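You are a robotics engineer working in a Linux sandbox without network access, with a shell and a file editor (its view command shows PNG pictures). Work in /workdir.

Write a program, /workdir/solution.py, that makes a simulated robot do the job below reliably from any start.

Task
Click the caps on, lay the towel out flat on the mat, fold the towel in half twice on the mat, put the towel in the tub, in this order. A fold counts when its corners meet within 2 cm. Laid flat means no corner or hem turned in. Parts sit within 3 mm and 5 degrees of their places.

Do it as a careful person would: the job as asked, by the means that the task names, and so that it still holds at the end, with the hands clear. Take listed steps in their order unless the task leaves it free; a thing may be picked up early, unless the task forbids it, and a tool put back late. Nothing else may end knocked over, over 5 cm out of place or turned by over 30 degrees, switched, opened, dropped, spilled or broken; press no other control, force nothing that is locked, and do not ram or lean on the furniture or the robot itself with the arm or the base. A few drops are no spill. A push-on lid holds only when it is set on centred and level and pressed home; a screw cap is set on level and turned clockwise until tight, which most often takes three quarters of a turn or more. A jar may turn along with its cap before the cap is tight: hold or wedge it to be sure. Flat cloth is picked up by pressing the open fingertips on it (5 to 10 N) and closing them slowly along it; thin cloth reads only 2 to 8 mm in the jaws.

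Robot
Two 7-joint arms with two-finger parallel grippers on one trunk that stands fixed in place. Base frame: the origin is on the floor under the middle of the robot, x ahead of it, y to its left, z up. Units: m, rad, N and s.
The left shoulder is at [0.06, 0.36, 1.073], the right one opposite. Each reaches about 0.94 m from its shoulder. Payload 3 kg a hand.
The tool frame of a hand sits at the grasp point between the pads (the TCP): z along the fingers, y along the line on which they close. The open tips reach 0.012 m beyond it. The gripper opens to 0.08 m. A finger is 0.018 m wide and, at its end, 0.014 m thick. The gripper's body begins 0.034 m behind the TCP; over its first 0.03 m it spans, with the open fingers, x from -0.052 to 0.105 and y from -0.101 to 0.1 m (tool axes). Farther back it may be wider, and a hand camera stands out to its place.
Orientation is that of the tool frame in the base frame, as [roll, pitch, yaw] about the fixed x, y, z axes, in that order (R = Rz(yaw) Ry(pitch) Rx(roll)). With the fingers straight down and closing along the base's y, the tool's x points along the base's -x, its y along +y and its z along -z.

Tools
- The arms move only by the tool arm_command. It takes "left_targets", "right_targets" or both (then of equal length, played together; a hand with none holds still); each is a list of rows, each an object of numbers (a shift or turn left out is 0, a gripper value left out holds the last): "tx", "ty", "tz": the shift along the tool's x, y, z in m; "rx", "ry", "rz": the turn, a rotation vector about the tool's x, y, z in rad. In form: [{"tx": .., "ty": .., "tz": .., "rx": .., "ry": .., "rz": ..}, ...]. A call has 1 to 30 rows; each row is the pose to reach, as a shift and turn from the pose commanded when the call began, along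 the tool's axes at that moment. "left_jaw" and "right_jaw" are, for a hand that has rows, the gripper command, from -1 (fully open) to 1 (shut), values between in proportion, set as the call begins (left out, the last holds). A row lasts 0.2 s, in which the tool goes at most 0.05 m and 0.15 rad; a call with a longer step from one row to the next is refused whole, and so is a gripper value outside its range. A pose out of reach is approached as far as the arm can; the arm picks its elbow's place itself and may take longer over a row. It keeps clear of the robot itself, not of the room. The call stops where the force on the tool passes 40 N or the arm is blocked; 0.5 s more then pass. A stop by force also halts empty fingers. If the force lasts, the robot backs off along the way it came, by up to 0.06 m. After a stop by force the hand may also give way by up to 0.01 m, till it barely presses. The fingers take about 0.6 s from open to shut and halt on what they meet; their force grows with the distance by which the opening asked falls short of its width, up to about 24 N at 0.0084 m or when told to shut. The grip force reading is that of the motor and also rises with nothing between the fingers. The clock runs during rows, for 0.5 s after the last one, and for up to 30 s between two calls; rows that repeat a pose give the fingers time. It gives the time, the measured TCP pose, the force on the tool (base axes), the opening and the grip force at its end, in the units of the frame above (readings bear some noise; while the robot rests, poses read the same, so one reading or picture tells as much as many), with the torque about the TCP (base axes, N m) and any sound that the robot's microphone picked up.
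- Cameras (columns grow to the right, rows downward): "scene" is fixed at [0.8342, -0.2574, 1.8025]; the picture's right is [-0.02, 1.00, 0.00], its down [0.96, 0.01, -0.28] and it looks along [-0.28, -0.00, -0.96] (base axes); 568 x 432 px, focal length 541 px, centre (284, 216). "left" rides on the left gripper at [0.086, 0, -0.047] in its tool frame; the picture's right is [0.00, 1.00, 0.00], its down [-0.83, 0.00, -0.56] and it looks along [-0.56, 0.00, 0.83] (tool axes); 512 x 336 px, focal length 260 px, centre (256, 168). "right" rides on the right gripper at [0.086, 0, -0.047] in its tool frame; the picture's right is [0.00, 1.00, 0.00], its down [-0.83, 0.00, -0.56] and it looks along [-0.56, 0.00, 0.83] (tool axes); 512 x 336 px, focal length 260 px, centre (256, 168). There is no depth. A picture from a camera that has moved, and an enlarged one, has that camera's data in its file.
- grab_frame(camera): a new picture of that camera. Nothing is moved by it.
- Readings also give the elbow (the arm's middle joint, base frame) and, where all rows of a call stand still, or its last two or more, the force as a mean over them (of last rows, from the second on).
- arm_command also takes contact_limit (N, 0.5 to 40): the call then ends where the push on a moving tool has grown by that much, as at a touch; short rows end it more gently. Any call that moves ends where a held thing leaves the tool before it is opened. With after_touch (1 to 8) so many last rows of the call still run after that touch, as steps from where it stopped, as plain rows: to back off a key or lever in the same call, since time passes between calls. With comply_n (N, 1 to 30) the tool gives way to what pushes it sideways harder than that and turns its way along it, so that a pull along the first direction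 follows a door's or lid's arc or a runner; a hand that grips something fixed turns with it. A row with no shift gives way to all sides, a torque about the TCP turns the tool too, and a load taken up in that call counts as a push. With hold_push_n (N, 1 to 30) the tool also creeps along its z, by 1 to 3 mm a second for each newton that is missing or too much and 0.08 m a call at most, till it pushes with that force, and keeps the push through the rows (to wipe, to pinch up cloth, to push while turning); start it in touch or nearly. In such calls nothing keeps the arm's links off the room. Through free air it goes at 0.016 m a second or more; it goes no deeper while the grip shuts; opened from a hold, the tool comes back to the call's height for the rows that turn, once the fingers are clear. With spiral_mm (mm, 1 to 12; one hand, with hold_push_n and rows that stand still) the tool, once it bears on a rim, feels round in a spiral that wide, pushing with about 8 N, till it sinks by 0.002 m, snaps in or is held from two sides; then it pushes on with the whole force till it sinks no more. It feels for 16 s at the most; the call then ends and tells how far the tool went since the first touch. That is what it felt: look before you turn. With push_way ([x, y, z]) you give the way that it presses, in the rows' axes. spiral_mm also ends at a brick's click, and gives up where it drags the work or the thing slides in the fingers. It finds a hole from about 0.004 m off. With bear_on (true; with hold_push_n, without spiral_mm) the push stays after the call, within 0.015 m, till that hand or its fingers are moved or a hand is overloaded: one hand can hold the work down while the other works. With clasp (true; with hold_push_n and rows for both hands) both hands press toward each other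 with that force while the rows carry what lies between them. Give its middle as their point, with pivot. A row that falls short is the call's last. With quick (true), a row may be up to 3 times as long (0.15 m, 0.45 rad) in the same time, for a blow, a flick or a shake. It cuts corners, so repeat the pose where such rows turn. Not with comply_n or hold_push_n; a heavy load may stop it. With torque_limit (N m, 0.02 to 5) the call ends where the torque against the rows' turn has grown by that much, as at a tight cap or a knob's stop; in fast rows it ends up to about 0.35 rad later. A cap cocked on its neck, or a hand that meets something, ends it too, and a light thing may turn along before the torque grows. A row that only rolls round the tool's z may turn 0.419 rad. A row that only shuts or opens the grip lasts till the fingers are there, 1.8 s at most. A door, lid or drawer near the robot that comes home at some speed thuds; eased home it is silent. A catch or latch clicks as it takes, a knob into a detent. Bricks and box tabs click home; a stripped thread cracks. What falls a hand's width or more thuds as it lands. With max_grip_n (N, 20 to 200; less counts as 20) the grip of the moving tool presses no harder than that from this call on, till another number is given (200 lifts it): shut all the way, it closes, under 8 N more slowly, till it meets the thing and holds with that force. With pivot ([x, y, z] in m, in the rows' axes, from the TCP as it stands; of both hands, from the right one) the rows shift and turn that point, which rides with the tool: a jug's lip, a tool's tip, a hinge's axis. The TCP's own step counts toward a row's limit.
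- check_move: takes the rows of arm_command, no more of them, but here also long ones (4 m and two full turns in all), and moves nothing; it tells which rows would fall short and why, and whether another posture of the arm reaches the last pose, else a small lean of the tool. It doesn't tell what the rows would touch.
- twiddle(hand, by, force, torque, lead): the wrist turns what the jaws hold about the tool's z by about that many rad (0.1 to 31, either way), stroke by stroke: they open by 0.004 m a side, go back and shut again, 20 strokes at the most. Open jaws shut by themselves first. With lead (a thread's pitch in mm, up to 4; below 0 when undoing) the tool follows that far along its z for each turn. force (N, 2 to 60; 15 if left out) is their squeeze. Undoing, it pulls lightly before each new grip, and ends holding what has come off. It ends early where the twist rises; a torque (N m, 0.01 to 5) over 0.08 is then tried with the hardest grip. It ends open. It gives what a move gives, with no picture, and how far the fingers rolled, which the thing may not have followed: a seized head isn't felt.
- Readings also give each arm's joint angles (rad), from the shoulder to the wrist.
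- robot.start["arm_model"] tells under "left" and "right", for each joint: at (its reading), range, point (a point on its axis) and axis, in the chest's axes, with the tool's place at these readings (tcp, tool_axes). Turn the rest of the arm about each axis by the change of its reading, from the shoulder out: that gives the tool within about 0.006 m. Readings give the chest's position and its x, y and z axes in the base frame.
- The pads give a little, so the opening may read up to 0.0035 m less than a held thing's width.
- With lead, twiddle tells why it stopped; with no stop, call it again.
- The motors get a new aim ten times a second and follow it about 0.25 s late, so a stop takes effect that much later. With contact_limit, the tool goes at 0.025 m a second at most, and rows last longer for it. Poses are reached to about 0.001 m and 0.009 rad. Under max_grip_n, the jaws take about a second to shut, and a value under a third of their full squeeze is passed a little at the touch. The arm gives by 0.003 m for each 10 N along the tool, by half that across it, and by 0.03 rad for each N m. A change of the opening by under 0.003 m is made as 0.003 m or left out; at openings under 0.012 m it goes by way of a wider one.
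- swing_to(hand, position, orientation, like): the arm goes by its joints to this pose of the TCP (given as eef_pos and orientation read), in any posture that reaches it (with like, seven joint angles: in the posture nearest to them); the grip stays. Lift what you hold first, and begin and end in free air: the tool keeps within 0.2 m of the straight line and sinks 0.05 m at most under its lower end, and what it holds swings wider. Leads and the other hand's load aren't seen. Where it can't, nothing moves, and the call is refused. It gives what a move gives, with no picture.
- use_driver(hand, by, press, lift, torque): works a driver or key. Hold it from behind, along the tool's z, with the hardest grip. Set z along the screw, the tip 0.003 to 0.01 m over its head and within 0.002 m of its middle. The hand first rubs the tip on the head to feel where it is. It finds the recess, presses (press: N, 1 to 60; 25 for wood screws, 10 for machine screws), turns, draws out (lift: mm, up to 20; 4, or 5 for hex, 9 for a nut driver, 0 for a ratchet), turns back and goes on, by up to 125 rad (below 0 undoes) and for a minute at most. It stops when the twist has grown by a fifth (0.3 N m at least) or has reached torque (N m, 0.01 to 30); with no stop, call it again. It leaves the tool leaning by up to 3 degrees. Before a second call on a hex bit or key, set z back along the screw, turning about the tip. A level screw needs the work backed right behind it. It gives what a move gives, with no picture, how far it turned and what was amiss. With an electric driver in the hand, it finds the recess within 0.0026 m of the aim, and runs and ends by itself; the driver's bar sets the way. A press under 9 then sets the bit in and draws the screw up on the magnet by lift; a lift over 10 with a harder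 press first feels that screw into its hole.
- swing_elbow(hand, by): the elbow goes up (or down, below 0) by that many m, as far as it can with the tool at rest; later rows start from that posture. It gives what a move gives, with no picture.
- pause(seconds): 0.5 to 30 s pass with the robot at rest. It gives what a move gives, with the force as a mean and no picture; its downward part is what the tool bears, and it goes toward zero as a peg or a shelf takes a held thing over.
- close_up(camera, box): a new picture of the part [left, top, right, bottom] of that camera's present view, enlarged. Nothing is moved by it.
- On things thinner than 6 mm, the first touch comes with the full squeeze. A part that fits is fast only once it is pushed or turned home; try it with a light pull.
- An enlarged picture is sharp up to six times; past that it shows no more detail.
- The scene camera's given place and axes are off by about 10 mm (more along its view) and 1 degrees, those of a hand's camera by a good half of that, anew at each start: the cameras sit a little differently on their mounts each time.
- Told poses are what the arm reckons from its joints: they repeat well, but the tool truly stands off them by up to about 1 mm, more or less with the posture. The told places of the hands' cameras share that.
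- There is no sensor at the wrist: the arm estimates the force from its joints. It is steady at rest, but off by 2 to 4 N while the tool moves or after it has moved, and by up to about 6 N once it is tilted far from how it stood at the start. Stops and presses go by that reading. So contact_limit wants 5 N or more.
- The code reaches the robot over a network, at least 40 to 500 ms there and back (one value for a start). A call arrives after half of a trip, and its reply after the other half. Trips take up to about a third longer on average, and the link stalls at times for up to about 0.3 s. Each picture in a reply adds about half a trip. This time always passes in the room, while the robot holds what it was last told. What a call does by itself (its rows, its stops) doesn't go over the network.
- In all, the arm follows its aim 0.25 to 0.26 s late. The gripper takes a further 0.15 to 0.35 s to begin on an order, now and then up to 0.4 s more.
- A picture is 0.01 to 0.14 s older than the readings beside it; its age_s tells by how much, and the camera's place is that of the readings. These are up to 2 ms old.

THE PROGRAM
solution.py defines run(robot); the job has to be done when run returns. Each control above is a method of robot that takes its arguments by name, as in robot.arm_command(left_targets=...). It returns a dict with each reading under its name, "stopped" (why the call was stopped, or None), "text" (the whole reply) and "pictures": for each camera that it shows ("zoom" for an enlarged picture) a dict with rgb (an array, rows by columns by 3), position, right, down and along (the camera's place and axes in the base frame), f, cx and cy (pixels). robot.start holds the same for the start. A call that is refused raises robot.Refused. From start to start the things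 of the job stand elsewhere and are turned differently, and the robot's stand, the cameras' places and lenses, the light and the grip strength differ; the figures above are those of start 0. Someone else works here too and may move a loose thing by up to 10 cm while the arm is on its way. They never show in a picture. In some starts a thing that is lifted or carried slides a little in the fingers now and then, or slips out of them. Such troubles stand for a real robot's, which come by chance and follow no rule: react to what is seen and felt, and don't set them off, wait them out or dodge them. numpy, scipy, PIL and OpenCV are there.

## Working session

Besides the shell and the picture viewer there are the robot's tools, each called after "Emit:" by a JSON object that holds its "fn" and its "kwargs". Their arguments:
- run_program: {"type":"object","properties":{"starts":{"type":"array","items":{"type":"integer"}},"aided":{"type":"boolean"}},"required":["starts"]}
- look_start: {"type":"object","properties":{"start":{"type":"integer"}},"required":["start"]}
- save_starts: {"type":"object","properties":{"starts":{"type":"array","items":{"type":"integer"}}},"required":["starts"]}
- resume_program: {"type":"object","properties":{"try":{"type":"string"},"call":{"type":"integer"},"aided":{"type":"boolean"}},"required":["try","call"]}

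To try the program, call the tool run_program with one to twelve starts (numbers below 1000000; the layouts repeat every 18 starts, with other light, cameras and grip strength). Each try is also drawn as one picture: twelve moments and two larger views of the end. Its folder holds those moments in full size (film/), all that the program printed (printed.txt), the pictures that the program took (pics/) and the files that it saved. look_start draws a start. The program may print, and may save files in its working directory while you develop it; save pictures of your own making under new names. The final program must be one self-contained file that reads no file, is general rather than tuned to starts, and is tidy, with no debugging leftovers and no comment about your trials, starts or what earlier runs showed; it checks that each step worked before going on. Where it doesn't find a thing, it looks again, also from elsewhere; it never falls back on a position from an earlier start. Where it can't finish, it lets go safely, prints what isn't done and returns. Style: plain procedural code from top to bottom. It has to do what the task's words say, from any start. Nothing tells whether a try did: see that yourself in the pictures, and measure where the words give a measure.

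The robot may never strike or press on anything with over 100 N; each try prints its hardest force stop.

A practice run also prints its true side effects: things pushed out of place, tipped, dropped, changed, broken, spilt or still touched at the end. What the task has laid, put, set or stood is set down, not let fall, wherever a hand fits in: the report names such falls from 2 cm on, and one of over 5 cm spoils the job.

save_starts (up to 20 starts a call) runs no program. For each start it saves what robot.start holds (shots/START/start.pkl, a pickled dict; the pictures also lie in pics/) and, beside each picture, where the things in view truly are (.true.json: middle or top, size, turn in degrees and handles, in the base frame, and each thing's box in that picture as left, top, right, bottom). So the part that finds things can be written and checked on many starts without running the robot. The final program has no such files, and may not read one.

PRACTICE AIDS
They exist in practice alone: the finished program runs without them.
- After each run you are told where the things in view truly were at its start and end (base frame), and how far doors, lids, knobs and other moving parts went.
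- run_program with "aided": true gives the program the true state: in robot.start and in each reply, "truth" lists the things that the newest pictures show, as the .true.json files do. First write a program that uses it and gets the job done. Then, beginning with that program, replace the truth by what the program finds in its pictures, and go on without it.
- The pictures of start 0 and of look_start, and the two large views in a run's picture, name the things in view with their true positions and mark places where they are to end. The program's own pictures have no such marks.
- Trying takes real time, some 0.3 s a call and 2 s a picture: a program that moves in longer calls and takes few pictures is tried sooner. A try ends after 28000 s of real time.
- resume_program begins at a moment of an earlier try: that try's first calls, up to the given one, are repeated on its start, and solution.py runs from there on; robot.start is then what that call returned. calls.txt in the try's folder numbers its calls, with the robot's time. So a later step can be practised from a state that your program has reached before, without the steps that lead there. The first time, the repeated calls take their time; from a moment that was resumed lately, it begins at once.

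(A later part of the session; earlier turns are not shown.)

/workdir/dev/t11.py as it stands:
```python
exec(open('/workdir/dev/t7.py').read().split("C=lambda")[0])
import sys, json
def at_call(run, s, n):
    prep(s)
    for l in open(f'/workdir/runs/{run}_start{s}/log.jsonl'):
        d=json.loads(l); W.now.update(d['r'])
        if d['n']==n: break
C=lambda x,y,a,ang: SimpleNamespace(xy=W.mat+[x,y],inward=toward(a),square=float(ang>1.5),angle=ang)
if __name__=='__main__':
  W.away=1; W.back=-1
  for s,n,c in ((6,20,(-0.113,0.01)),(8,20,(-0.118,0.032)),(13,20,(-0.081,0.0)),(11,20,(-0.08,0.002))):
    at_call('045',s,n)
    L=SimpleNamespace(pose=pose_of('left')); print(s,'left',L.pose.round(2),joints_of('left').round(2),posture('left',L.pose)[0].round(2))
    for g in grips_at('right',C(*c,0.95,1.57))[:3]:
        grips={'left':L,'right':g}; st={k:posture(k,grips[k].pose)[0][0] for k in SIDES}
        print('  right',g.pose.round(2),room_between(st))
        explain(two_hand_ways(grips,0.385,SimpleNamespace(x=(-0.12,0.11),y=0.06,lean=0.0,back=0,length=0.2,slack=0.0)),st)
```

```bash
cd /workdir; wc -l src/*.py dev/*.py; cat src/a_base.py
```

```text
   512 src/a_base.py
   265 src/b_caps.py
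   553 src/c_cloth.py
   177 src/d_fold.py
   440 dev/a_base_geo.py
   373 dev/c_cloth_v1.py
   403 dev/c_cloth_v2.py
   461 dev/c_cloth_v3.py
   484 dev/c_cloth_v4.py
    11 dev/cache.py
   107 dev/dev.py
    11 dev/fl.py
    16 dev/grid.py
    12 dev/kin.py
     9 dev/lg.py
   138 dev/lib0.py
    12 dev/logp.py
    18 dev/mont.py
    17 dev/off.py
    20 dev/st.py
    18 dev/t1.py
    12 dev/t10.py
    17 dev/t11.py
    42 dev/t12.py
    14 dev/t13.py
    29 dev/t14.py
    42 dev/t2.py
    12 dev/t3.py
    12 dev/t4.py
    12 dev/t5.py
     8 dev/t6.py
    41 dev/t7.py
     9 dev/t8.py
    11 dev/t9.py
    14 dev/t_kin.py
    22 dev/viz.py
    24 dev/w1.py
    33 dev/w2.py
    37 dev/x1.py
    26 dev/x2.py
    29 dev/x3.py
    17 dev/x4.py
    12 dev/x5.py
    33 dev/x6.py
    33 dev/x7.py
     5 dev/x8.py
     6 dev/y1.py
    56 dev/y2.py
    40 dev/y3.py
    40 dev/y4.py
    66 dev/z1.py
    32 dev/z2.py
    57 dev/z3.py
    61 dev/z4.py
     9 dev/z5.py
    17 dev/z6.py
    13 dev/z7.py
    23 dev/z8.py
    35 dev/z9.py
    73 dev/zc.py
     6 dev/zm.py
  5137 total
"""Click the port caps on, lay the towel flat on the mat, fold it twice and put it in the tub.

A hand's pose is [x, y, z, yaw, lean_x, lean_y]: the TCP, the turn about the vertical (0: closing
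along y, camera on the robot's side) and how far the fingers lean toward +x and +y (rad).
"""
import itertools
from types import SimpleNamespace

import cv2
import numpy as np
from scipy.optimize import least_squares
from scipy.spatial.transform import Rotation

TABLE = 0.74
MAT_TOP = 0.741
MAT_SIDE = 0.36
TIP = 0.012                     # the fingertips reach this far beyond the TCP
SIDES = ("left", "right")
OTHER = {"left": "right", "right": "left"}
INWARD = {"left": -1, "right": 1}
CHEST = np.array([0.0, 0.0, 1.073])
SHOULDER = {side: CHEST + [0.06, -0.36 * INWARD[side], 0.0] for side in SIDES}
FINGERS_DOWN = np.diag([-1.0, 1.0, -1.0])

# The bench around the mat's middle, as boxes (x from, x to, y from, y to, top).
BENCH = np.array([
    [-2.0, 2.0, -1.0, -0.395, 3.0],         # wall
    [-0.35, 1.0, 0.555, 1.5, 0.88],         # side counter
    [-0.15, 0.6, 0.585, 1.5, 0.96],         # things on the counter
    [0.05, 0.6, 0.61, 1.5, 1.22],           # press
    [0.33, 0.7, -0.21, 0.21, 1.01],         # leaflet
    [0.22, 0.27, -0.165, -0.115, 0.815],    # filter bell
    [0.22, 0.29, -0.09, 0.06, 0.78],        # filter base
    [0.245, 0.265, -0.025, -0.005, 0.867],  # its stem
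    [0.22, 0.25, 0.085, 0.115, 0.79],       # new screen
    [0.235, 0.265, 0.145, 0.175, 0.79],     # burnt screen
    [0.26, 0.30, 0.20, 0.24, 0.751],        # screen retainer
    [0.135, 0.225, -0.33, -0.21, 0.77],     # scrap tray
])

W = SimpleNamespace()           # the robot, its last readings and what has been found so far


class Unfinished(Exception):
    """A step could not be done."""


# ---------------------------------------------------------------- geometry

def unit(v):
    v = np.asarray(v, float)
    return v / max(np.linalg.norm(v), 1e-9)


def heading(v):
    return float(np.arctan2(v[1], v[0]))


def toward(angle):
    return np.array([np.cos(angle), np.sin(angle)])


def left_of(v):
    return np.array([-v[1], v[0]])


def wrap(angle, period=2 * np.pi):
    return (angle + period / 2) % period - period / 2


def pose_at(xy, z, yaw=0.0, lean=(0.0, 0.0)):
    return np.array([xy[0], xy[1], z, yaw, lean[0], lean[1]], float)


def raised(pose, by):
    return pose + [0, 0, by, 0, 0, 0]


def axes_of(pose):
    """The tool's axes at a pose, or at each of several."""
    pose = np.asarray(pose)
    lean = Rotation.from_rotvec(pose[..., [5, 4, 3]] * [1, -1, 0])
    return (lean * Rotation.from_rotvec(pose[..., 3:4] * [0, 0, 1])).as_matrix() @ FINGERS_DOWN


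# ---------------------------------------------------------------- room for the arms

def arm_frames(side, joints):
    """For rows of joint angles: a point on each joint's axis, the axes, the TCP and the tool's axes."""
    model = W.robot.start["arm_model"][side]
    turn, shift = np.tile(np.eye(3), (len(joints), 1, 1)), np.tile(CHEST, (len(joints), 1))
    points, axes = [], []
    for angle, point, axis in zip((joints - model["at"]).T, model["point"], model["axis"]):
        points.append(turn @ point + shift)
        axes.append(turn @ axis)
        cross = np.cross(np.eye(3), axis)
        angle = angle[:, None, None]
        turn = turn @ (np.eye(3) + np.sin(angle) * cross + (1 - np.cos(angle)) * (cross @ cross))
        shift = points[-1] - turn @ point
    return (np.stack(points, 1), np.stack(axes, 1), turn @ model["tcp"] + shift,
            turn @ np.transpose(model["tool_axes"]))


def posture(side, poses, tuck=0.0):
    """Joint angles for poses, with the elbow up and `tuck` m inward, and how far each falls short."""
    poses = np.atleast_2d(poses)
    wanted, limits = axes_of(poses), np.array(W.robot.start["arm_model"][side]["range"])
    out = poses[:, :2] - 0.207 * wanted[:, :2, 2] - SHOULDER[side][:2]
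    bearing = np.arctan2(out[:, 1], out[:, 0])
    inward = INWARD[side] * np.c_[-np.sin(bearing), np.cos(bearing), 0 * bearing]
    joints = np.tile([8 * tuck, 0.4, -8 * tuck, 2.0, 0.0, 0.8, 0.0], (len(poses), 1))
    joints[:, 0] += INWARD[side] * bearing
    joints[:, 6] += INWARD[side] * (bearing - poses[:, 3])
    easy = np.diag([0, 0, 0.002, 0, 0.004, 0, 0])
    for _ in range(16):
        points, axes, tcp, tool = arm_frames(side, joints)
        miss = np.c_[poses[:, :3] - tcp, 0.15 * np.cross(tool, wanted, axis=1).sum(2)]
        elbow = np.cross(axes, points[:, 3:4] - points) @ inward[..., None] * (np.arange(7) < 3)[:, None]
        slopes = np.concatenate([np.cross(axes, tcp[:, None] - points), 0.3 * axes, 0.06 * elbow,
                                 np.broadcast_to(easy, (len(poses), 7, 7))], 2)
        errors = np.c_[miss, 0.06 * (tuck - ((points[:, 3] - SHOULDER[side]) * inward).sum(1)), -joints @ easy]
        change = np.linalg.solve(slopes @ slopes.transpose(0, 2, 1) + 2e-5 * np.eye(7), slopes @ errors[..., None])[..., 0]
        joints = joints + change / np.maximum(1, abs(change).max(1, keepdims=True) / 0.4)
        joints = np.clip(joints, limits[:, 0] + [0.1, 0.1, 0.1, 0.55, 0.1, 0.1, 0.1], limits[:, 1] - 0.06)
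    return joints, np.linalg.norm(miss, axis=1)


def followed(side, joints, start, end):
    """The postures that the arm passes on a straight way, and how far it falls short at the end."""
    limits = np.array(W.robot.start["arm_model"][side]["range"])
    steps = 2 + int(np.linalg.norm(end[:3] - start[:3]) / 0.02 + np.linalg.norm(end[3:] - start[3:]) / 0.1)
    poses, path = np.linspace(start, end, steps), []
    for position, wanted in zip(poses[:, :3], axes_of(poses)):
        for _ in range(3):
            points, axes, tcp, tool = (part[0] for part in arm_frames(side, joints[None]))
            miss = np.r_[position - tcp, 0.5 * np.cross(tool, wanted, axis=0).sum(1)]
            free = (joints > limits[:, 0]) & (joints < limits[:, 1])
            slopes = np.c_[np.cross(axes, tcp - points), axes] * np.where(free, 1, 0.1)[:, None]
            change = slopes @ np.linalg.solve(slopes.T @ slopes + 1e-4 * np.eye(6), miss)
            joints = np.clip(joints + change * np.where(free, 1, 0.1), limits[:, 0], limits[:, 1])
        path.append(joints)
    return np.array(path), float(np.linalg.norm(miss * [1, 1, 1, 0.2, 0.2, 0.2]))


def hand_balls(gap):
    """Balls (x, y, z, radius) in tool axes that cover the hand; the last six are the fingers."""
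    balls = [(x, y, z, 0.008) for x in (-0.018, 0.018) for y in np.linspace(-0.093, 0.093, 11)
             for z in (-0.042, -0.09)]
    balls += [(-0.044, y, z, 0.008) for y in (-0.01, 0.01) for z in (-0.046, -0.07)]
    balls += [(0.09, 0, -0.054, 0.02), (0.055, 0, -0.068, 0.012), (0, 0, -0.13, 0.048)]
    balls += [(0, way * (gap / 2 + out), z, 0.009) for way in (-1, 1)
              for out, z in ((0.006, 0.002), (0.008, -0.012), (0.016, -0.027))]
    return np.array(balls)


def arm_balls(side, joints, gap):
    """For rows of joint angles, the centres and radii of balls that cover the links and the hand."""
    points, axes, tcp, tool = arm_frames(side, joints)
    elbow, wrist, forearm, along = points[:, 3], points[:, 5], INWARD[side] * axes[:, 4], tool[..., 2]
    across = -INWARD[side] * np.cross(along, tcp - wrist) / 0.088
    links = [(tcp - 0.207 * along, 0.05), (tcp - 0.257 * along, 0.048), (wrist, 0.06),
             (wrist + 0.075 * across, 0.055), (wrist - 0.12 * forearm + 0.07 * across, 0.04),
             (wrist - 0.24 * forearm, 0.065), (elbow + 0.065 * axes[:, 3], 0.065),
             (elbow - 0.065 * axes[:, 3], 0.065)]
    hand = hand_balls(gap)
    centres = np.concatenate([np.stack([centre for centre, _ in links], 1),
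                              tcp[:, None] + hand[:, :3] @ tool.transpose(0, 2, 1)], 1)
    return centres, np.r_[[radius + 0.01 for _, radius in links], hand[:, 3]]


def box_gap(centres, radii, boxes):
    """For each set of balls, the least distance to boxes that stand up from the floor."""
    p = centres[..., None, :]
    d = np.stack([np.maximum(boxes[:, 0] - p[..., 0], p[..., 0] - boxes[:, 1]),
                  np.maximum(boxes[:, 2] - p[..., 1], p[..., 1] - boxes[:, 3]),
                  p[..., 2] - boxes[:, 4]], -1)
    outside = np.linalg.norm(np.maximum(d, 0), axis=-1) + np.minimum(d.max(-1), 0)
    return (outside - radii[:, None]).min((-1, -2))


def clearance(side, joints, gap=0.0, things=None):
    """For rows of joint angles, the arm's least distance from the bench and the things on it."""
    centres, radii = arm_balls(side, joints, gap)
    gaps = [box_gap(centres - [*W.mat, 0], radii, BENCH), (centres[..., 2] - radii)[:, :-6].min(1) - TABLE + 0.004]
    for middle, yaw, boxes in W.things.values() if things is None else things:
        turn = Rotation.from_rotvec([0, 0, yaw]).as_matrix()
        gaps.append(box_gap((centres - [*middle, 0]) @ turn, radii, boxes))
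    return np.min(gaps, 0)


def room(side, poses, gap=0.0, things=None, tuck=0.0):
    """The clearance at each pose; below zero also where the pose is out of reach."""
    joints, miss = posture(side, poses, tuck)
    return np.where(miss < 0.001, clearance(side, joints, gap, things), -0.01 - miss)


def room_between(joints):
    """The least distance between the two arms, for rows of joint angles ({side: rows})."""
    (a, a_radii), (b, b_radii) = (arm_balls(side, np.atleast_2d(joints[side]), 0.05) for side in SIDES)
    return (np.linalg.norm(a[:, :, None] - b[:, None], axis=-1) - a_radii[:, None] - b_radii).min((1, 2))


def way_room(ways, starts):
    """The least room that the arms have on their ways ({side: poses}) from postures ({side: joints})."""
    paths, space = {side: joints_of(side) for side in SIDES}, 0.012
    for side, way in ways.items():
        path = [starts[side][None]]
        for start, end in zip(way, way[1:]):
            leg, miss = followed(side, path[-1][-1], start, end)
            path.append(leg[np.linspace(0, len(leg) - 1, 7, dtype=int)[1:]])
            space = min(space, 0.012 - 3 * max(miss - 0.002, 0))
        paths[side] = np.vstack(path)
        space = min(space, clearance(side, paths[side], 0.03).min())
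    return min(space, room_between(paths).min())


def within_reach(side, pose):
    """The pose, leaned away from the shoulder as far as is needed to reach it."""
    out = unit(pose[:2] - SHOULDER[side][:2])
    leaned = pose + np.outer(np.arange(0, 1.2, 0.05), [0, 0, 0, 0, *out])
    if np.linalg.norm(pose[:3] - SHOULDER[side]) < 0.55:
        return pose
    return leaned[np.maximum(posture(side, leaned)[1], 0.0008).argmin()]


# ---------------------------------------------------------------- motion

def call(control, **arguments):
    reply = getattr(W.robot, control)(**arguments)
    W.now.update(reply)
    W.snaps += "snap" in reply.get("heard", "")
    return reply


def measured(side):
    axes = Rotation.from_euler("xyz", W.now[side + "_orientation"]).as_matrix()
    return np.array(W.now[side + "_eef_pos"]), axes


def joints_of(side):
    return np.array(W.now[side + "_joint angles"])


def pose_of(side):
    position, axes = measured(side)
    lean = unit(axes[:2, 2]) * np.arccos(np.clip(-axes[2, 2], -1, 1))
    upright = axes_of(pose_at((0, 0), 0, 0, lean)) @ FINGERS_DOWN
    yaw = heading(-(upright.T @ axes)[:, 0])
    guess = heading(position - SHOULDER[side]) - INWARD[side] * joints_of(side)[6]
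    return np.array([*position, guess + wrap(yaw - guess), *lean])


def opening(side):
    return W.now[side + "_finger_gap"]


def jaw_value(gap):
    return float(np.clip(1 - gap / 0.04, -1, 1))


def row_to(origin, pose):
    position, axes = origin
    shift = axes.T @ (pose[:3] - position)
    turn = Rotation.from_matrix(axes.T @ axes_of(pose)).as_rotvec()
    return dict(zip(("tx", "ty", "tz", "rx", "ry", "rz"), map(float, (*shift, *turn))))


def move(ways, step=0.045, gaps=None, rest=0, **options):
    """Take hands through their poses together ({side: poses}); returns why it stopped, if it did."""
    ways = {side: np.vstack([pose_of(side), poses]) for side, poses in ways.items()}
    legs = np.diff(np.stack(list(ways.values())), axis=1)
    cost = np.maximum(np.linalg.norm(legs[..., :3], axis=-1) / step,
                      np.linalg.norm(legs[..., 3:], axis=-1) / 0.13).max(0) + 1e-6
    knots = np.r_[0, np.cumsum(cost)]
    times = np.linspace(0, knots[-1], int(np.ceil(knots[-1])) + 1)[1:]
    times = np.r_[times, [knots[-1]] * rest]
    paths = {side: np.stack([np.interp(times, knots, column) for column in way.T], 1)
             for side, way in ways.items()}
    origins = {side: measured(side) for side in ways}
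    options.update({side + "_jaw": jaw_value(gap) for side, gap in (gaps or {}).items()})
    for first in range(0, len(times), 30):
        part = {side: path[first:first + 30] for side, path in paths.items()}
        rows = {side + "_targets": [row_to(origins[side], pose) for pose in part[side]] for side in ways}
        stopped = call("arm_command", **rows, **options)["stopped"]
        if stopped:
            return stopped
        origins = {side: (part[side][-1, :3], axes_of(part[side][-1])) for side in ways}
    return None


def stand(sides, rows=1, gap=None, **options):
    """Keep hands where they are for some rows, with a new opening if one is given."""
    for side in sides:
        options[side + "_targets"] = [{"tz": 0.0}] * rows
        if gap is not None:
            options[side + "_jaw"] = jaw_value(gap)
    return call("arm_command", **options)


def swing(side, pose, joints):
    """Take a hand to a pose by its joints, so that the arm ends in a known posture."""
    angles = Rotation.from_matrix(axes_of(pose)).as_euler("xyz")
    try:
        call("swing_to", hand=side, position=pose[:3].tolist(), orientation=angles.tolist(), like=joints.tolist())
    except W.robot.Refused as e:
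        say('REFUSED', e)
        move({side: pose})


def travel(side, goal, gap=None, height=0.90, tuck=0.0, above=0.0):
    """Take a hand to a pose, or to a point `above` it, by a way that is clear of the room and the other arm."""
    here, hover, ways = pose_of(side), raised(goal, above), []
    arrived = followed(side, posture(side, goal, tuck)[0][0], goal, hover)[0][-1]
    for lift, inset in ((0, 0), (0, 0.05), (0.03, 0.05), (0.03, 0.1), (0.08, 0.1), (0.15, 0.15)):
        ends, legs, short = [], [], 0.0
        for pose, joints in ((here, joints_of(side)), (hover, arrived)):
            end = pose.copy()
            if end[2] < height + lift + 0.03 * bool(inset):
                end[:3] = *(end[:2] + inset * unit(W.mat + [-0.05, 0] - end[:2])), max(end[2], height + lift)
                end = within_reach(side, end)
            leg, miss = followed(side, joints, pose, end)
            ends, legs, short = ends + [end], legs + [leg], max(short, miss - 0.002)
        path = np.vstack([legs[0][1:], np.linspace(legs[0][-1], legs[1][-1], 16), legs[1][:0:-1]])
        crossing = slice(len(legs[0]), len(legs[0]) + 14)
        space = min(clearance(side, path[crossing], 0.06).min(), clearance(side, path).min() + 0.012, 0.012,
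                    room_between({side: path, OTHER[side]: joints_of(OTHER[side])}).min() + 0.02) - 3 * short
        ways.append((space, ends, legs[1][-1]))
        if space == 0.012:
            break
    space, ends, joints = max(ways, key=lambda way: way[0])
    if space < 0.008: say('tight way', space)
    if np.linalg.norm(ends[0] - here) > 0.005:
        move({side: ends[0]})
    swing(side, ends[1], joints)
    if gap is not None or np.linalg.norm(ends[1] - hover) > 0.001:
        move({side: hover}, gaps=None if gap is None else {side: gap})


def parking(side):
    """A pose from which the arm hides nothing on the mat and leaves the other arm its room."""
    if side == "left":
        return pose_at((0.38, W.mat[1] + 0.56), 1.08, -np.pi / 2)
    return pose_at((0.44, min(W.mat[1] - 0.22, -0.37)), 1.02)


def holds_cloth(side):
    return 0.0011 < opening(side) < 0.013


def park(*sides):
    """Take hands out of the way, unless they hold the towel."""
    for side in sides:
        if not holds_cloth(side) and np.linalg.norm(pose_of(side)[:3] - parking(side)[:3]) > 0.01:
            travel(side, parking(side))


# ---------------------------------------------------------------- cameras

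def colour_cast(rgb):
    """The tint that a camera gives to the grey things which fill most of its view."""
    pixels = cv2.blur(rgb.astype(np.float32), (5, 5))[::4, ::4].reshape(-1, 3)
    pixels = pixels[(pixels.min(1) > 50) & (pixels.max(1) < 245)]
    tints, cast = pixels / pixels.mean(1, keepdims=True), np.ones(3, np.float32)
    for spread in (0.16, 0.08, 0.04):
        grey = abs(tints - cast).max(1) < spread
        if grey.sum() > 100:
            cast = np.median(tints[grey], 0)
    return cast


def corrected(picture, camera, error=None):
    """A picture with its camera's true place, from the error of the mount (turn, shift)."""
    error = W.error[camera] if error is None else error
    axes = np.stack([picture["right"], picture["down"], picture["along"]], 1)
    return SimpleNamespace(rgb=picture["rgb"], told=picture, camera=camera, f=picture["f"],
                           centre=np.array([picture["cx"], picture["cy"]]) - 0.5,
                           eye=picture["position"] + axes @ error[3:],
                           axes=axes @ cv2.Rodrigues(np.array(error[:3], float))[0])


def look(camera):
    return corrected(call("grab_frame", camera=camera)["pictures"][camera], camera)


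def expected_view(side, position, axes):
    """The camera of a hand whose tool is at this position, with these axes."""
    start = W.robot.start
    view = corrected(start["pictures"][side], side)
    turn = axes @ Rotation.from_euler("xyz", start[side + "_orientation"]).as_matrix().T
    view.eye, view.axes = position + turn @ (view.eye - start[side + "_eef_pos"]), turn @ view.axes
    return view


def close_look(camera, points, margin):
    """An enlarged picture of the part of a hand camera's view that holds the points."""
    view = expected_view(camera, *measured(camera))
    pixels, size = project(view, points), np.array(view.rgb.shape[1::-1])
    low = np.clip(pixels.min(0) - margin, 0, size - 40)
    high = np.clip(pixels.max(0) + margin, low + 40, size)
    reply = call("close_up", camera=camera, box=[int(v) for v in (*low, *high)])
    return corrected(reply["pictures"]["zoom"], camera)


def project(view, points):
    local = (np.asarray(points, float) - view.eye) @ view.axes
    return view.centre + view.f * local[..., :2] / np.maximum(local[..., 2:], 1e-3)


def on_plane(view, pixels, z):
    flat = (np.asarray(pixels, float) - view.centre) / view.f
    rays = np.concatenate([flat, np.ones_like(flat[..., :1])], -1) @ view.axes.T
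    return view.eye[:2] + rays[..., :2] * (z - view.eye[2]) / np.minimum(rays[..., 2:], -1e-3)


def from_above(view, image, corner, size, z, cell):
    """An image of the view laid onto the plane at z: rows run along x, columns along y."""
    x, y = np.meshgrid(*(corner[i] + np.arange(0, size[i], cell) for i in (0, 1)), indexing="ij")
    pixels = project(view, np.stack([x, y, np.full_like(x, z)], -1)).astype(np.float32)
    return cv2.remap(image, pixels[..., 0], pixels[..., 1], cv2.INTER_LINEAR)


def channels(view):
    smooth = cv2.GaussianBlur(view.rgb.astype(np.float32), (0, 0), 0.7) / W.cast[view.camera]
    return smooth[..., 0], smooth[..., 1], smooth[..., 2]


def contours_of(mask, least=0):
    found = cv2.findContours(mask.astype(np.uint8), cv2.RETR_EXTERNAL, cv2.CHAIN_APPROX_NONE)[0]
    return sorted((c[:, 0] for c in found if cv2.contourArea(c) > least), key=cv2.contourArea, reverse=True)


def looking(side, target, yaw, distance, slant):
    """The pose from which the hand's camera sees a point, looking `slant` off the vertical."""
    pose = pose_at(target, 0, yaw, (slant - 0.597) * toward(yaw))
    sight = np.r_[np.sin(slant) * toward(yaw), -np.cos(slant)]
    pose[:3] = np.r_[target[:2], TABLE] - distance * sight - axes_of(pose) @ [0.086, 0, -0.047]
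    return within_reach(side, pose)


# ---------------------------------------------------------------- the mat, and the cameras' true places

def greenness(view):
    r, g, b = channels(view)
    return np.where(g > 0.93 * b, (g - r) / (g + r + 10), 0).astype(np.float32)


def rough_mat(views):
    """The middle of the square that holds the most green, or None."""
    corner, cell = np.array([0.1, -1.0]), 0.004
    green = np.max([from_above(view, greenness(view), corner, (1.0, 1.6), MAT_TOP, cell) > 0.16
                    for view in views], 0)
    cover = cv2.blur(green.astype(np.float32), (int(MAT_SIDE / cell),) * 2, borderType=cv2.BORDER_CONSTANT)
    if cover.max() < 0.4:
        return None
    return corner + cell * np.argwhere(cover > cover.max() - 0.01).mean(0)


def mat_edge(view):
    """Pixels on the outline of the mat."""
    r, g, _ = channels(view)
    excess = (g - r) * cv2.dilate(np.uint8(greenness(view) > 0.16), np.ones((5, 5)))
    plateau = cv2.dilate(cv2.blur(excess, (3, 3)), np.ones((9, 9)))
    outline = contours_of(cv2.resize(excess - 0.5 * plateau, None, fx=2, fy=2) > 0)[0][::6] / 2 - 0.25
    inside = (outline > 2).all(1) & (outline < np.array(view.rgb.shape[1::-1]) - 3).all(1)
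    return outline[inside]


def fit_cameras(views):
    """Fit the mat's place, the hand cameras' mounts and the blur of edges to the mat's outline."""
    edges = [(SIDES.index(view.camera), view.told, mat_edge(view)) for view in views]

    def misfit(x):
        parts = [x[2:3] / 0.002, x[3:15] / np.tile([0.02] * 3 + [0.01] * 3, 2) * 0.3]
        for index, told, pixels in edges:
            view = corrected(told, SIDES[index], x[3 + 6 * index:9 + 6 * index])
            points = on_plane(view, pixels, MAT_TOP)
            local = (points - x[:2]) @ np.array([toward(x[2]), left_of(toward(x[2]))]).T
            distance = np.hypot(np.linalg.norm(points - view.eye[:2], axis=1), view.eye[2] - MAT_TOP)
            parts.append((abs(local).max(1) - MAT_SIDE / 2) * view.f / distance + 100 * x[15])
        return np.concatenate(parts)

    x = np.r_[W.mat, 0, W.error["left"], W.error["right"], 0.005]
    for scale in (10, 3, 1, 0.5):
        x = least_squares(misfit, x, loss="cauchy", f_scale=scale, x_scale=0.01, max_nfev=25).x
    W.mat, W.error["left"], W.error["right"] = x[:2], x[3:9], x[9:15]
    return np.mean(abs(misfit(x)) < 1)


def find_mat():
    views = [corrected(W.robot.start["pictures"][name], name) for name in W.error]
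    W.mat = rough_mat(views)
    if W.mat is None:
        move({side: pose_at((0.42, SHOULDER[side][1] * 0.9), 1.12) for side in SIDES})
        W.mat = rough_mat([look(name) for name in W.error])
    if W.mat is None:
        raise Unfinished("the mat was not found")
    sights = {"left": [((-0.05, 0.06), -1.5, 0.40), ((-0.08, 0.08), -0.8, 0.36), ((-0.13, 0.14), 0.3, 0.2)],
              "right": [((-0.05, -0.03), 0.0, 0.42), ((-0.10, 0.02), 1.2, 0.30), ((-0.12, -0.13), -1.2, 0.2)]}
    views = []
    for side in SIDES:
        park(OTHER[side])
        for offset, yaw, distance in sights[side]:
            travel(side, looking(side, W.mat + offset, yaw, distance, 0.5))
            views.append(look(side))
    if fit_cameras(views) < 0.5:
        raise Unfinished("the mat's outline does not fit the pictures")


def begin(robot):
    W.robot, W.now, W.things, W.snaps = robot, dict(robot.start), {}, 0
    W.error = {name: np.zeros(6) for name in ("scene", *SIDES)}
    W.cast = {name: colour_cast(robot.start["pictures"][name]["rgb"]) for name in W.error}
```

```bash
cd /workdir; cat src/d_fold.py; cat dev/w2.py; cat dev/t14.py
```

```text
# ---------------------------------------------------------------- folding

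FOLDED = 0.143                  # the width of the doubled towel when its hems meet
SCOOP = 0.05                    # the opening with which the fingers gather both layers at an end
PRESSED = -0.0005               # the height of a stroke that takes the upper of two layers along


def see_folded(aim):
    """The outline of the folded towel, seen from straight above a point."""
    park("left")
    travel("right", looking("right", aim, np.pi, 0.32, 0.05), 0.08)
    outline, whole = towel_in([towel_view("right")])
    return outline if whole else see_towel()


def first_fold_ways(grips, last):
    """From grips on both side hems up till the halves hang together (to the fourth pose), and down toward the robot."""
    left, right = (grips[side].pose[:2] for side in SIDES)
    middle, half, angle = (left + right) / 2, np.linalg.norm(left - right) / 2, wrap(heading(left - right) - np.pi / 2)
    first = W.mat + last + [0.15, 0.0]
    steps = [(middle, TOUCH + 0.06, 0), (middle, TOUCH + 0.13, 0), (first, TOUCH + 0.165, 1)]
    steps += [(xy, z, 1) for xy, z, _ in laying(first, W.mat + last, 0.145)]
    return {side: [grip.pose] + [holding_pose(side, xy - INWARD[side] * half * toward(np.pi / 2 + angle * (1 - part)),
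                                              z + grip.pose[2] - TOUCH, grip.pose[3] - part * angle, grip.pose[4:])
                                 for xy, z, part in steps]
            for side, grip in grips.items()}


def first_fold(ends):
    """Lift the towel by the middles of its side hems and lay it down doubled, with the upper half a little short."""
    options = {side: hem_grips(side, (near + far) / 2 + W.bias * along + 0.02 * INWARD[side] * left_of(along), along)
               for side, (near, far) in ends.items() for along in [unit(far - near)]}
    plan = plan_hands(options, strip_places(), first_fold_ways)
    say('fold plan', [len(o) for o in options.values()], plan and ([g.pose[3:] for g in plan[0].values()], plan[1:]))
    if plan is None:
        return False
    grips, tuck, last = plan
    ways, W.towel = first_fold_ways(grips, last), W.mat + last + [0.07, 0.0]
    go_above({side: grip.pose for side, grip in grips.items()}, grips["left"].gap, tuck)
    if not pinch_ridges(grips):
        let_go(*SIDES)
        return False
    if not (carry({side: way[1:4] for side, way in ways.items()}, step=0.025, rest=2)
            and carry({side: way[4:] for side, way in ways.items()}, step=0.02)):
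        return False
    set_jaws(SIDES, 0.03, max_grip_n=200)
    move({side: pose_of(side) + [[0, 0, 0.001, 0, 0, 0], [-0.045, 0, -0.001, 0, 0, 0], [-0.05, 0, 0.06, 0, 0, 0]] for side in SIDES}, step=0.015)
    return True


def strip_places():
    """Places for the first fold, from the mat's middle, that leave room for the second one."""
    places = []
    for turned, y, x in itertools.product((False, True), (lane(), 0.03, -0.02), (-0.03, 0.0, -0.07, -0.11, -0.15)):
        ends = W.mat + [[x + 0.065, y - 0.145], [x + 0.065, y + 0.145]]
        if y >= lane() - 0.02 and len(places) < 4 and second_fold_plan(*ends[::-1 if turned else 1]):
            places.append((x, y))
    return places


def see_strip():
    """The far corners of the doubled towel ({side: xy}), how much wider than it should be it is there, and its ends."""
    outline = see_folded(W.towel + [0.03, 0.0])
    ends = named(frame_of(outline))
    sideways = unit(ends["left"][0] - ends["right"][0])
    ahead = -left_of(sideways)
    tips = {side: outline[np.argmax(outline @ (ahead - 0.6 * INWARD[side] * sideways))] for side in SIDES}
    wider = {side: (tips[side] - ends[side][0]) @ ahead - FOLDED for side in SIDES}
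    snap('strip', W.view, outline, tips.values()); say('strip', [t - W.mat for t in tips.values()], list(wider.values())); meet('strip')
    return SimpleNamespace(tips=tips, wider=wider, ends=ends, ahead=ahead, sideways=sideways, area=area_of(outline))


def slide_upper(strip, shifts):
    """Press on the upper layer of the doubled towel near both ends and slide it ({side: by})."""
    paths = {}
    for side, shift in shifts.items():
        middle = strip.ends[side][0] + 0.075 * strip.ahead + 0.025 * INWARD[side] * strip.sideways
        paths[side] = np.array([[*(middle - shift / 2), PRESSED], [*(middle + shift / 2), PRESSED]])
    return stroke(paths, dict.fromkeys(SIDES, strip.ahead))


def match_hems():
    """Slide the upper half till its corners show beyond the lower ones, and back onto them; returns the strip or None."""
    lower = see_strip()
    for _ in range(3):
        if not 0.45 < lower.area / TOWEL_SIDE ** 2 < 0.68:
            return None
        strip, shifts = lower, {side: 2 * max(lower.wider[side], 0.0) + 0.014 for side in SIDES}
        for _ in range(3):
            if max(shifts.values()) > 0 and slide_upper(strip, {side: shifts[side] * lower.ahead for side in SIDES}):
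                strip = see_strip()
                shifts = {side: 0.015 * ((strip.tips[side] - lower.tips[side]) @ lower.ahead < 0.005) for side in SIDES}
        slide_upper(strip, {side: lower.tips[side] - strip.tips[side] for side in SIDES})
        strip = see_strip()
        if max(strip.wider.values()) < 0.006:
            return strip
        slide_upper(strip, {side: -(2 * max(strip.wider[side], 0.0) + 0.01) * strip.ahead for side in SIDES})
        lower = see_strip()
    return None


def second_fold_plan(start, end):
    """The way (and the elbow's tuck) on which the right hand gathers one end of the strip and turns it onto the other."""
    along = unit(end - start)
    held, goal = start + (SCOOP - 0.006) * along, end - (SCOOP - 0.006 - W.beyond) * along
    for tuck, half in itertools.product((0.0, 0.12), (-0.5, 0.5)):
        yaw = in_yaw_range("right", start, heading(along) + half * np.pi)
        way = [pose_at(held - SCOOP / 2 * along, TOUCH + 0.0012, yaw, 0.05 * along), pose_at(held, TOUCH + 0.0012, yaw, 0.05 * along)]
        way += [pose_at(held + part * (goal - held), TOUCH + z, yaw, -tilt * along)
                for part, z, tilt in ((0.05, 0.05, 0.0), (0.23, 0.1, 0.3), (0.49, 0.115, 0.5), (0.77, 0.085, 0.5),
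                                      (0.95, 0.04, 0.45), (1.0, 0.012, W.tilt))]
        joints = posture("right", way[0], tuck)[0]
        if clearance("right", joints, SCOOP)[0] > 0.001 and way_room({"right": way}, {"right": joints[0]}) > 0.001:
            return SimpleNamespace(way=way, tuck=tuck, along=along)
    return None


def second_fold(strip):
    """Gather both layers at one end of the strip and turn them over onto the other; returns the side that they went to."""
    middles = {side: strip.ends[side].mean(0) for side in SIDES}
    for side in SIDES:
        plan = second_fold_plan(middles[OTHER[side]], middles[side])
        if plan:
            break
    else:
        return None
    go_above({"right": plan.way[0]}, SCOOP, plan.tuck)
    bear_down({"right": plan.way[0]}, 0.003); show('scoop down', 'right')
    for left in (2 / 3, 1 / 3, 0.0):
        move({"right": pose_of("right") + [*(SCOOP / 6 * plan.along), 0, 0, 0, 0]}, step=0.002, gaps={"right": left * SCOOP}, max_grip_n=200)
    set_jaws(["right"], 0.0, max_grip_n=20); show('scooped', 'right'); peek('scoop', 'right', middles[OTHER[side]], 0.09); meet('scoop')
    if not (carry({"right": plan.way[2:-1]}, step=0.02, rest=1) and carry({"right": plan.way[-1]}, step=0.01)):
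        return None
    peek('landed', 'right', W.towel, 0.3); meet('landed')
    set_jaws(["right"], 0.04, max_grip_n=200)
    move({"right": pose_of("right") + [*(0.01 * plan.along), 0.05, 0, 0, 0]})
    W.towel = (3 * middles[side] + middles[OTHER[side]]) / 4
    return side


# ---------------------------------------------------------------- into the tub

def tub_way(pose, inward, turns):
    """From a grip on the corners up and over the tub (to the fifth pose), and down along one of its diagonals."""
    middle, yaw, _ = W.things["tub"]
    turn = wrap(yaw + np.pi / 4 - heading(inward), np.pi / 2) + turns * np.pi / 2
    trailing = toward(heading(inward) + turn)
    steps = [(pose[:2] + ahead * inward, z, pose[3], part * pose[4:]) for ahead, z, part in ((0.01, 0.8, 1), (0.06, 0.9, 0.5), (0.08, 1.0, 0))]
    steps += [(middle + ahead * trailing, z, pose[3] + turn) for ahead, z in ((0.03, 1.0), (0.03, 0.92), (0.0, 0.87), (-0.05, 0.81), (-0.072, 0.768))]
    return [pose] + [holding_pose("right", *step) for step in steps]


def put_in_tub(corner):
    """Take the folded towel by its four corners and lay it into the tub; tells whether the hand did so."""
    see_tub()
    options = {"right": [grip for grip in grips_at("right", corner, 0.028) if grip.across]}
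    plan = plan_hands(options, (0, 1, -1), lambda grips, turns: {"right": tub_way(grips["right"].pose, corner.inward, turns)})
    say('tub plan', len(options['right']), plan and (plan[0]['right'].pose[3:], plan[1:]))
    if plan is None:
        return False
    grip, tuck, turns = plan[0]["right"], *plan[1:]
    if not pinch("right", grip, tuck):
        return False
    peek('stack', 'right', corner.xy, 0.08); meet('stack')
    if not carry({"right": tub_way(grip.pose, corner.inward, turns)[1:5]}, step=0.02):
        return False
    if see_tub() > 0.01 and not carry({"right": tub_way(grip.pose, corner.inward, turns)[4]}, step=0.02):
        return False
    meet('hung')
    if not carry({"right": tub_way(grip.pose, corner.inward, turns)[5:]}, step=0.015):
        return False
    set_jaws(["right"], 0.03, max_grip_n=200)
    move({"right": raised(pose_of("right"), 0.09)}, step=0.02)
    W.towel = W.things["tub"][0]
    return True
def sides_of(outline):
    f = frame_of(outline); return np.linalg.norm(f - np.roll(f, 1, 0), axis=1)
def job():
    see_tub()
    ends = spread_towel(); keep()
    if not first_fold(ends): raise Unfinished('fold 1')
    strip = match_hems(); keep()
    if not strip: raise Unfinished('match')
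    side = second_fold(strip)
    if not side: raise Unfinished('fold 2')
    outline = see_folded(W.towel); snap('fold2', W.view, outline); meet('FOLD2'); say('sides', sides_of(outline)); peek('fold2', 'right', W.towel, 0.1)
    C = true_corners()[:, :2]; order = np.argsort(true_corners()[:, 2])
    low = np.mean([strip.tips[side]], 0); k = np.argsort(np.linalg.norm(W.C1 - low, axis=1))
    shift = C[k[:2]].mean(0) - C[k[2:]].mean(0); say('shift', shift)
    if np.linalg.norm(shift) > 0.006:
        at = W.towel + [W.at, 0.0]
        stroke({'right': np.array([[*at, 0.0015], [*(at + shift), 0.0015]])}, {'right': np.array([1.0, 0])})
        outline = see_folded(W.towel); meet('SLID2'); say('sides', sides_of(outline)); peek('slid2', 'right', W.towel, 0.1)
    ends = named(frame_of(outline)); xy = ends[side][1]
    corner = SimpleNamespace(xy=xy, inward=unit(unit(ends[side][0] - xy) + unit(ends[OTHER[side]][1] - xy)), angle=np.pi / 2, square=1.0)
    if not put_in_tub(corner): raise Unfinished('tub')
    outline = see_folded(W.towel); meet('TUB'); say('sides', sides_of(outline)); peek('tub', 'right', W.towel, 0.11)
_sf = second_fold
def second_fold(strip):
    W.C1 = true_corners()[:, :2]
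    return _sf(strip)
def run(robot):
    v = variant()
    quick_begin(robot); true_things()
    W.towel = W.mat + [0.12, 0.33]; W.rounds = 9; W.hover = (0.001, 0.002)[v % 2]; W.ease = (0.0, 0.004)[v // 2 % 2]; W.bias = 0.006
    W.beyond = 0.005; W.tilt = (0.3, 0.15, 0.45)[v % 3]; W.at = (-0.045, 0.0)[v // 3 % 2]
    say('hover', W.hover, 'ease', W.ease, 'tilt', W.tilt, 'at', W.at)
    guarded(job)
exec(open('/workdir/dev/t11.py').read().split("if __name__")[0])
import time
W.beyond=0.005; W.tilt=0.3; W.bias=0.006; W.hover=0.001
for s in map(int,sys.argv[1:]):
    prep(s); t0=time.time(); P=strip_places(); out=[s,'park %.3f'%room('left',parking('left'))[0],np.round(P,3).tolist(),'%.1fs'%(time.time()-t0)]
    ends=named(W.mat+[0,lane()]+0.145*np.array([(-1,-1),(1,-1),(1,1),(-1,1)]))
    options = {side: hem_grips(side, (near + far) / 2 + W.bias * along + 0.02 * INWARD[side] * left_of(along), along) for side, (near, far) in ends.items() for along in [unit(far - near)]}
    plan=plan_hands(options,P,first_fold_ways)
    if not plan: print(out,'NO FOLD1'); continue
    x,y=plan[2]; out+=['f1',round(x,2),round(y,3)]
    e=W.mat+[[x+.065,y-.145],[x+.065,y+.145]]
    side='left' if second_fold_plan(*e) else 'right'; out.append(side)
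    corner=SimpleNamespace(xy=W.mat+[x+0.137,y-INWARD[side]*0.145],inward=unit([-1,INWARD[side]]),angle=1.57,square=1)
    options = {"right": [grip for grip in grips_at("right", corner, 0.028) if grip.across]}
    plan = plan_hands(options, (0, 1, -1), lambda grips, turns: {"right": tub_way(grips["right"].pose, corner.inward, turns)})
    out+=['tub',plan and (plan[0]['right'].pose[3:].round(2).tolist(),plan[1:])]
    out+=['look %.3f %.3f'%tuple(room('right',looking('right',a,np.pi,0.32,0.05))[0] for a in (W.mat+[x+.1,y],W.mat+[-.1,.325]))]
    # strokes
    got=[]
    def stroke_ok(paths,across):
        def ways_of(grips, _=None):
            return {side: np.c_[paths[side] - [*paths[side][-1][:2], 0], np.zeros((len(paths[side]), 3))] + grip.pose for side, grip in grips.items()}
        options = {side: [SimpleNamespace(pose=pose) for pose in low_poses(side, path[-1][:2], across[side], (0.0, 0.4, -0.4, 0.8, -0.8), 0.0)] for side, path in paths.items()}
        plan=plan_hands(options,[None],ways_of); got.append(plan and [round(float(np.linalg.norm(g.pose[4:])),1) for g in plan[0].values()])
    stroke=stroke_ok
    for hem in (0,1): smooth(None,ends,hem)
    st=SimpleNamespace(ends=named(W.mat+[[x-.008,y-.145],[x+.137,y-.145],[x+.137,y+.145],[x-.008,y+.145]]),ahead=np.array([1.,0]),sideways=np.array([0,1.]))
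    slide_upper(st,{k:np.array([0.04,0]) for k in SIDES})
    print(*out,got)
```

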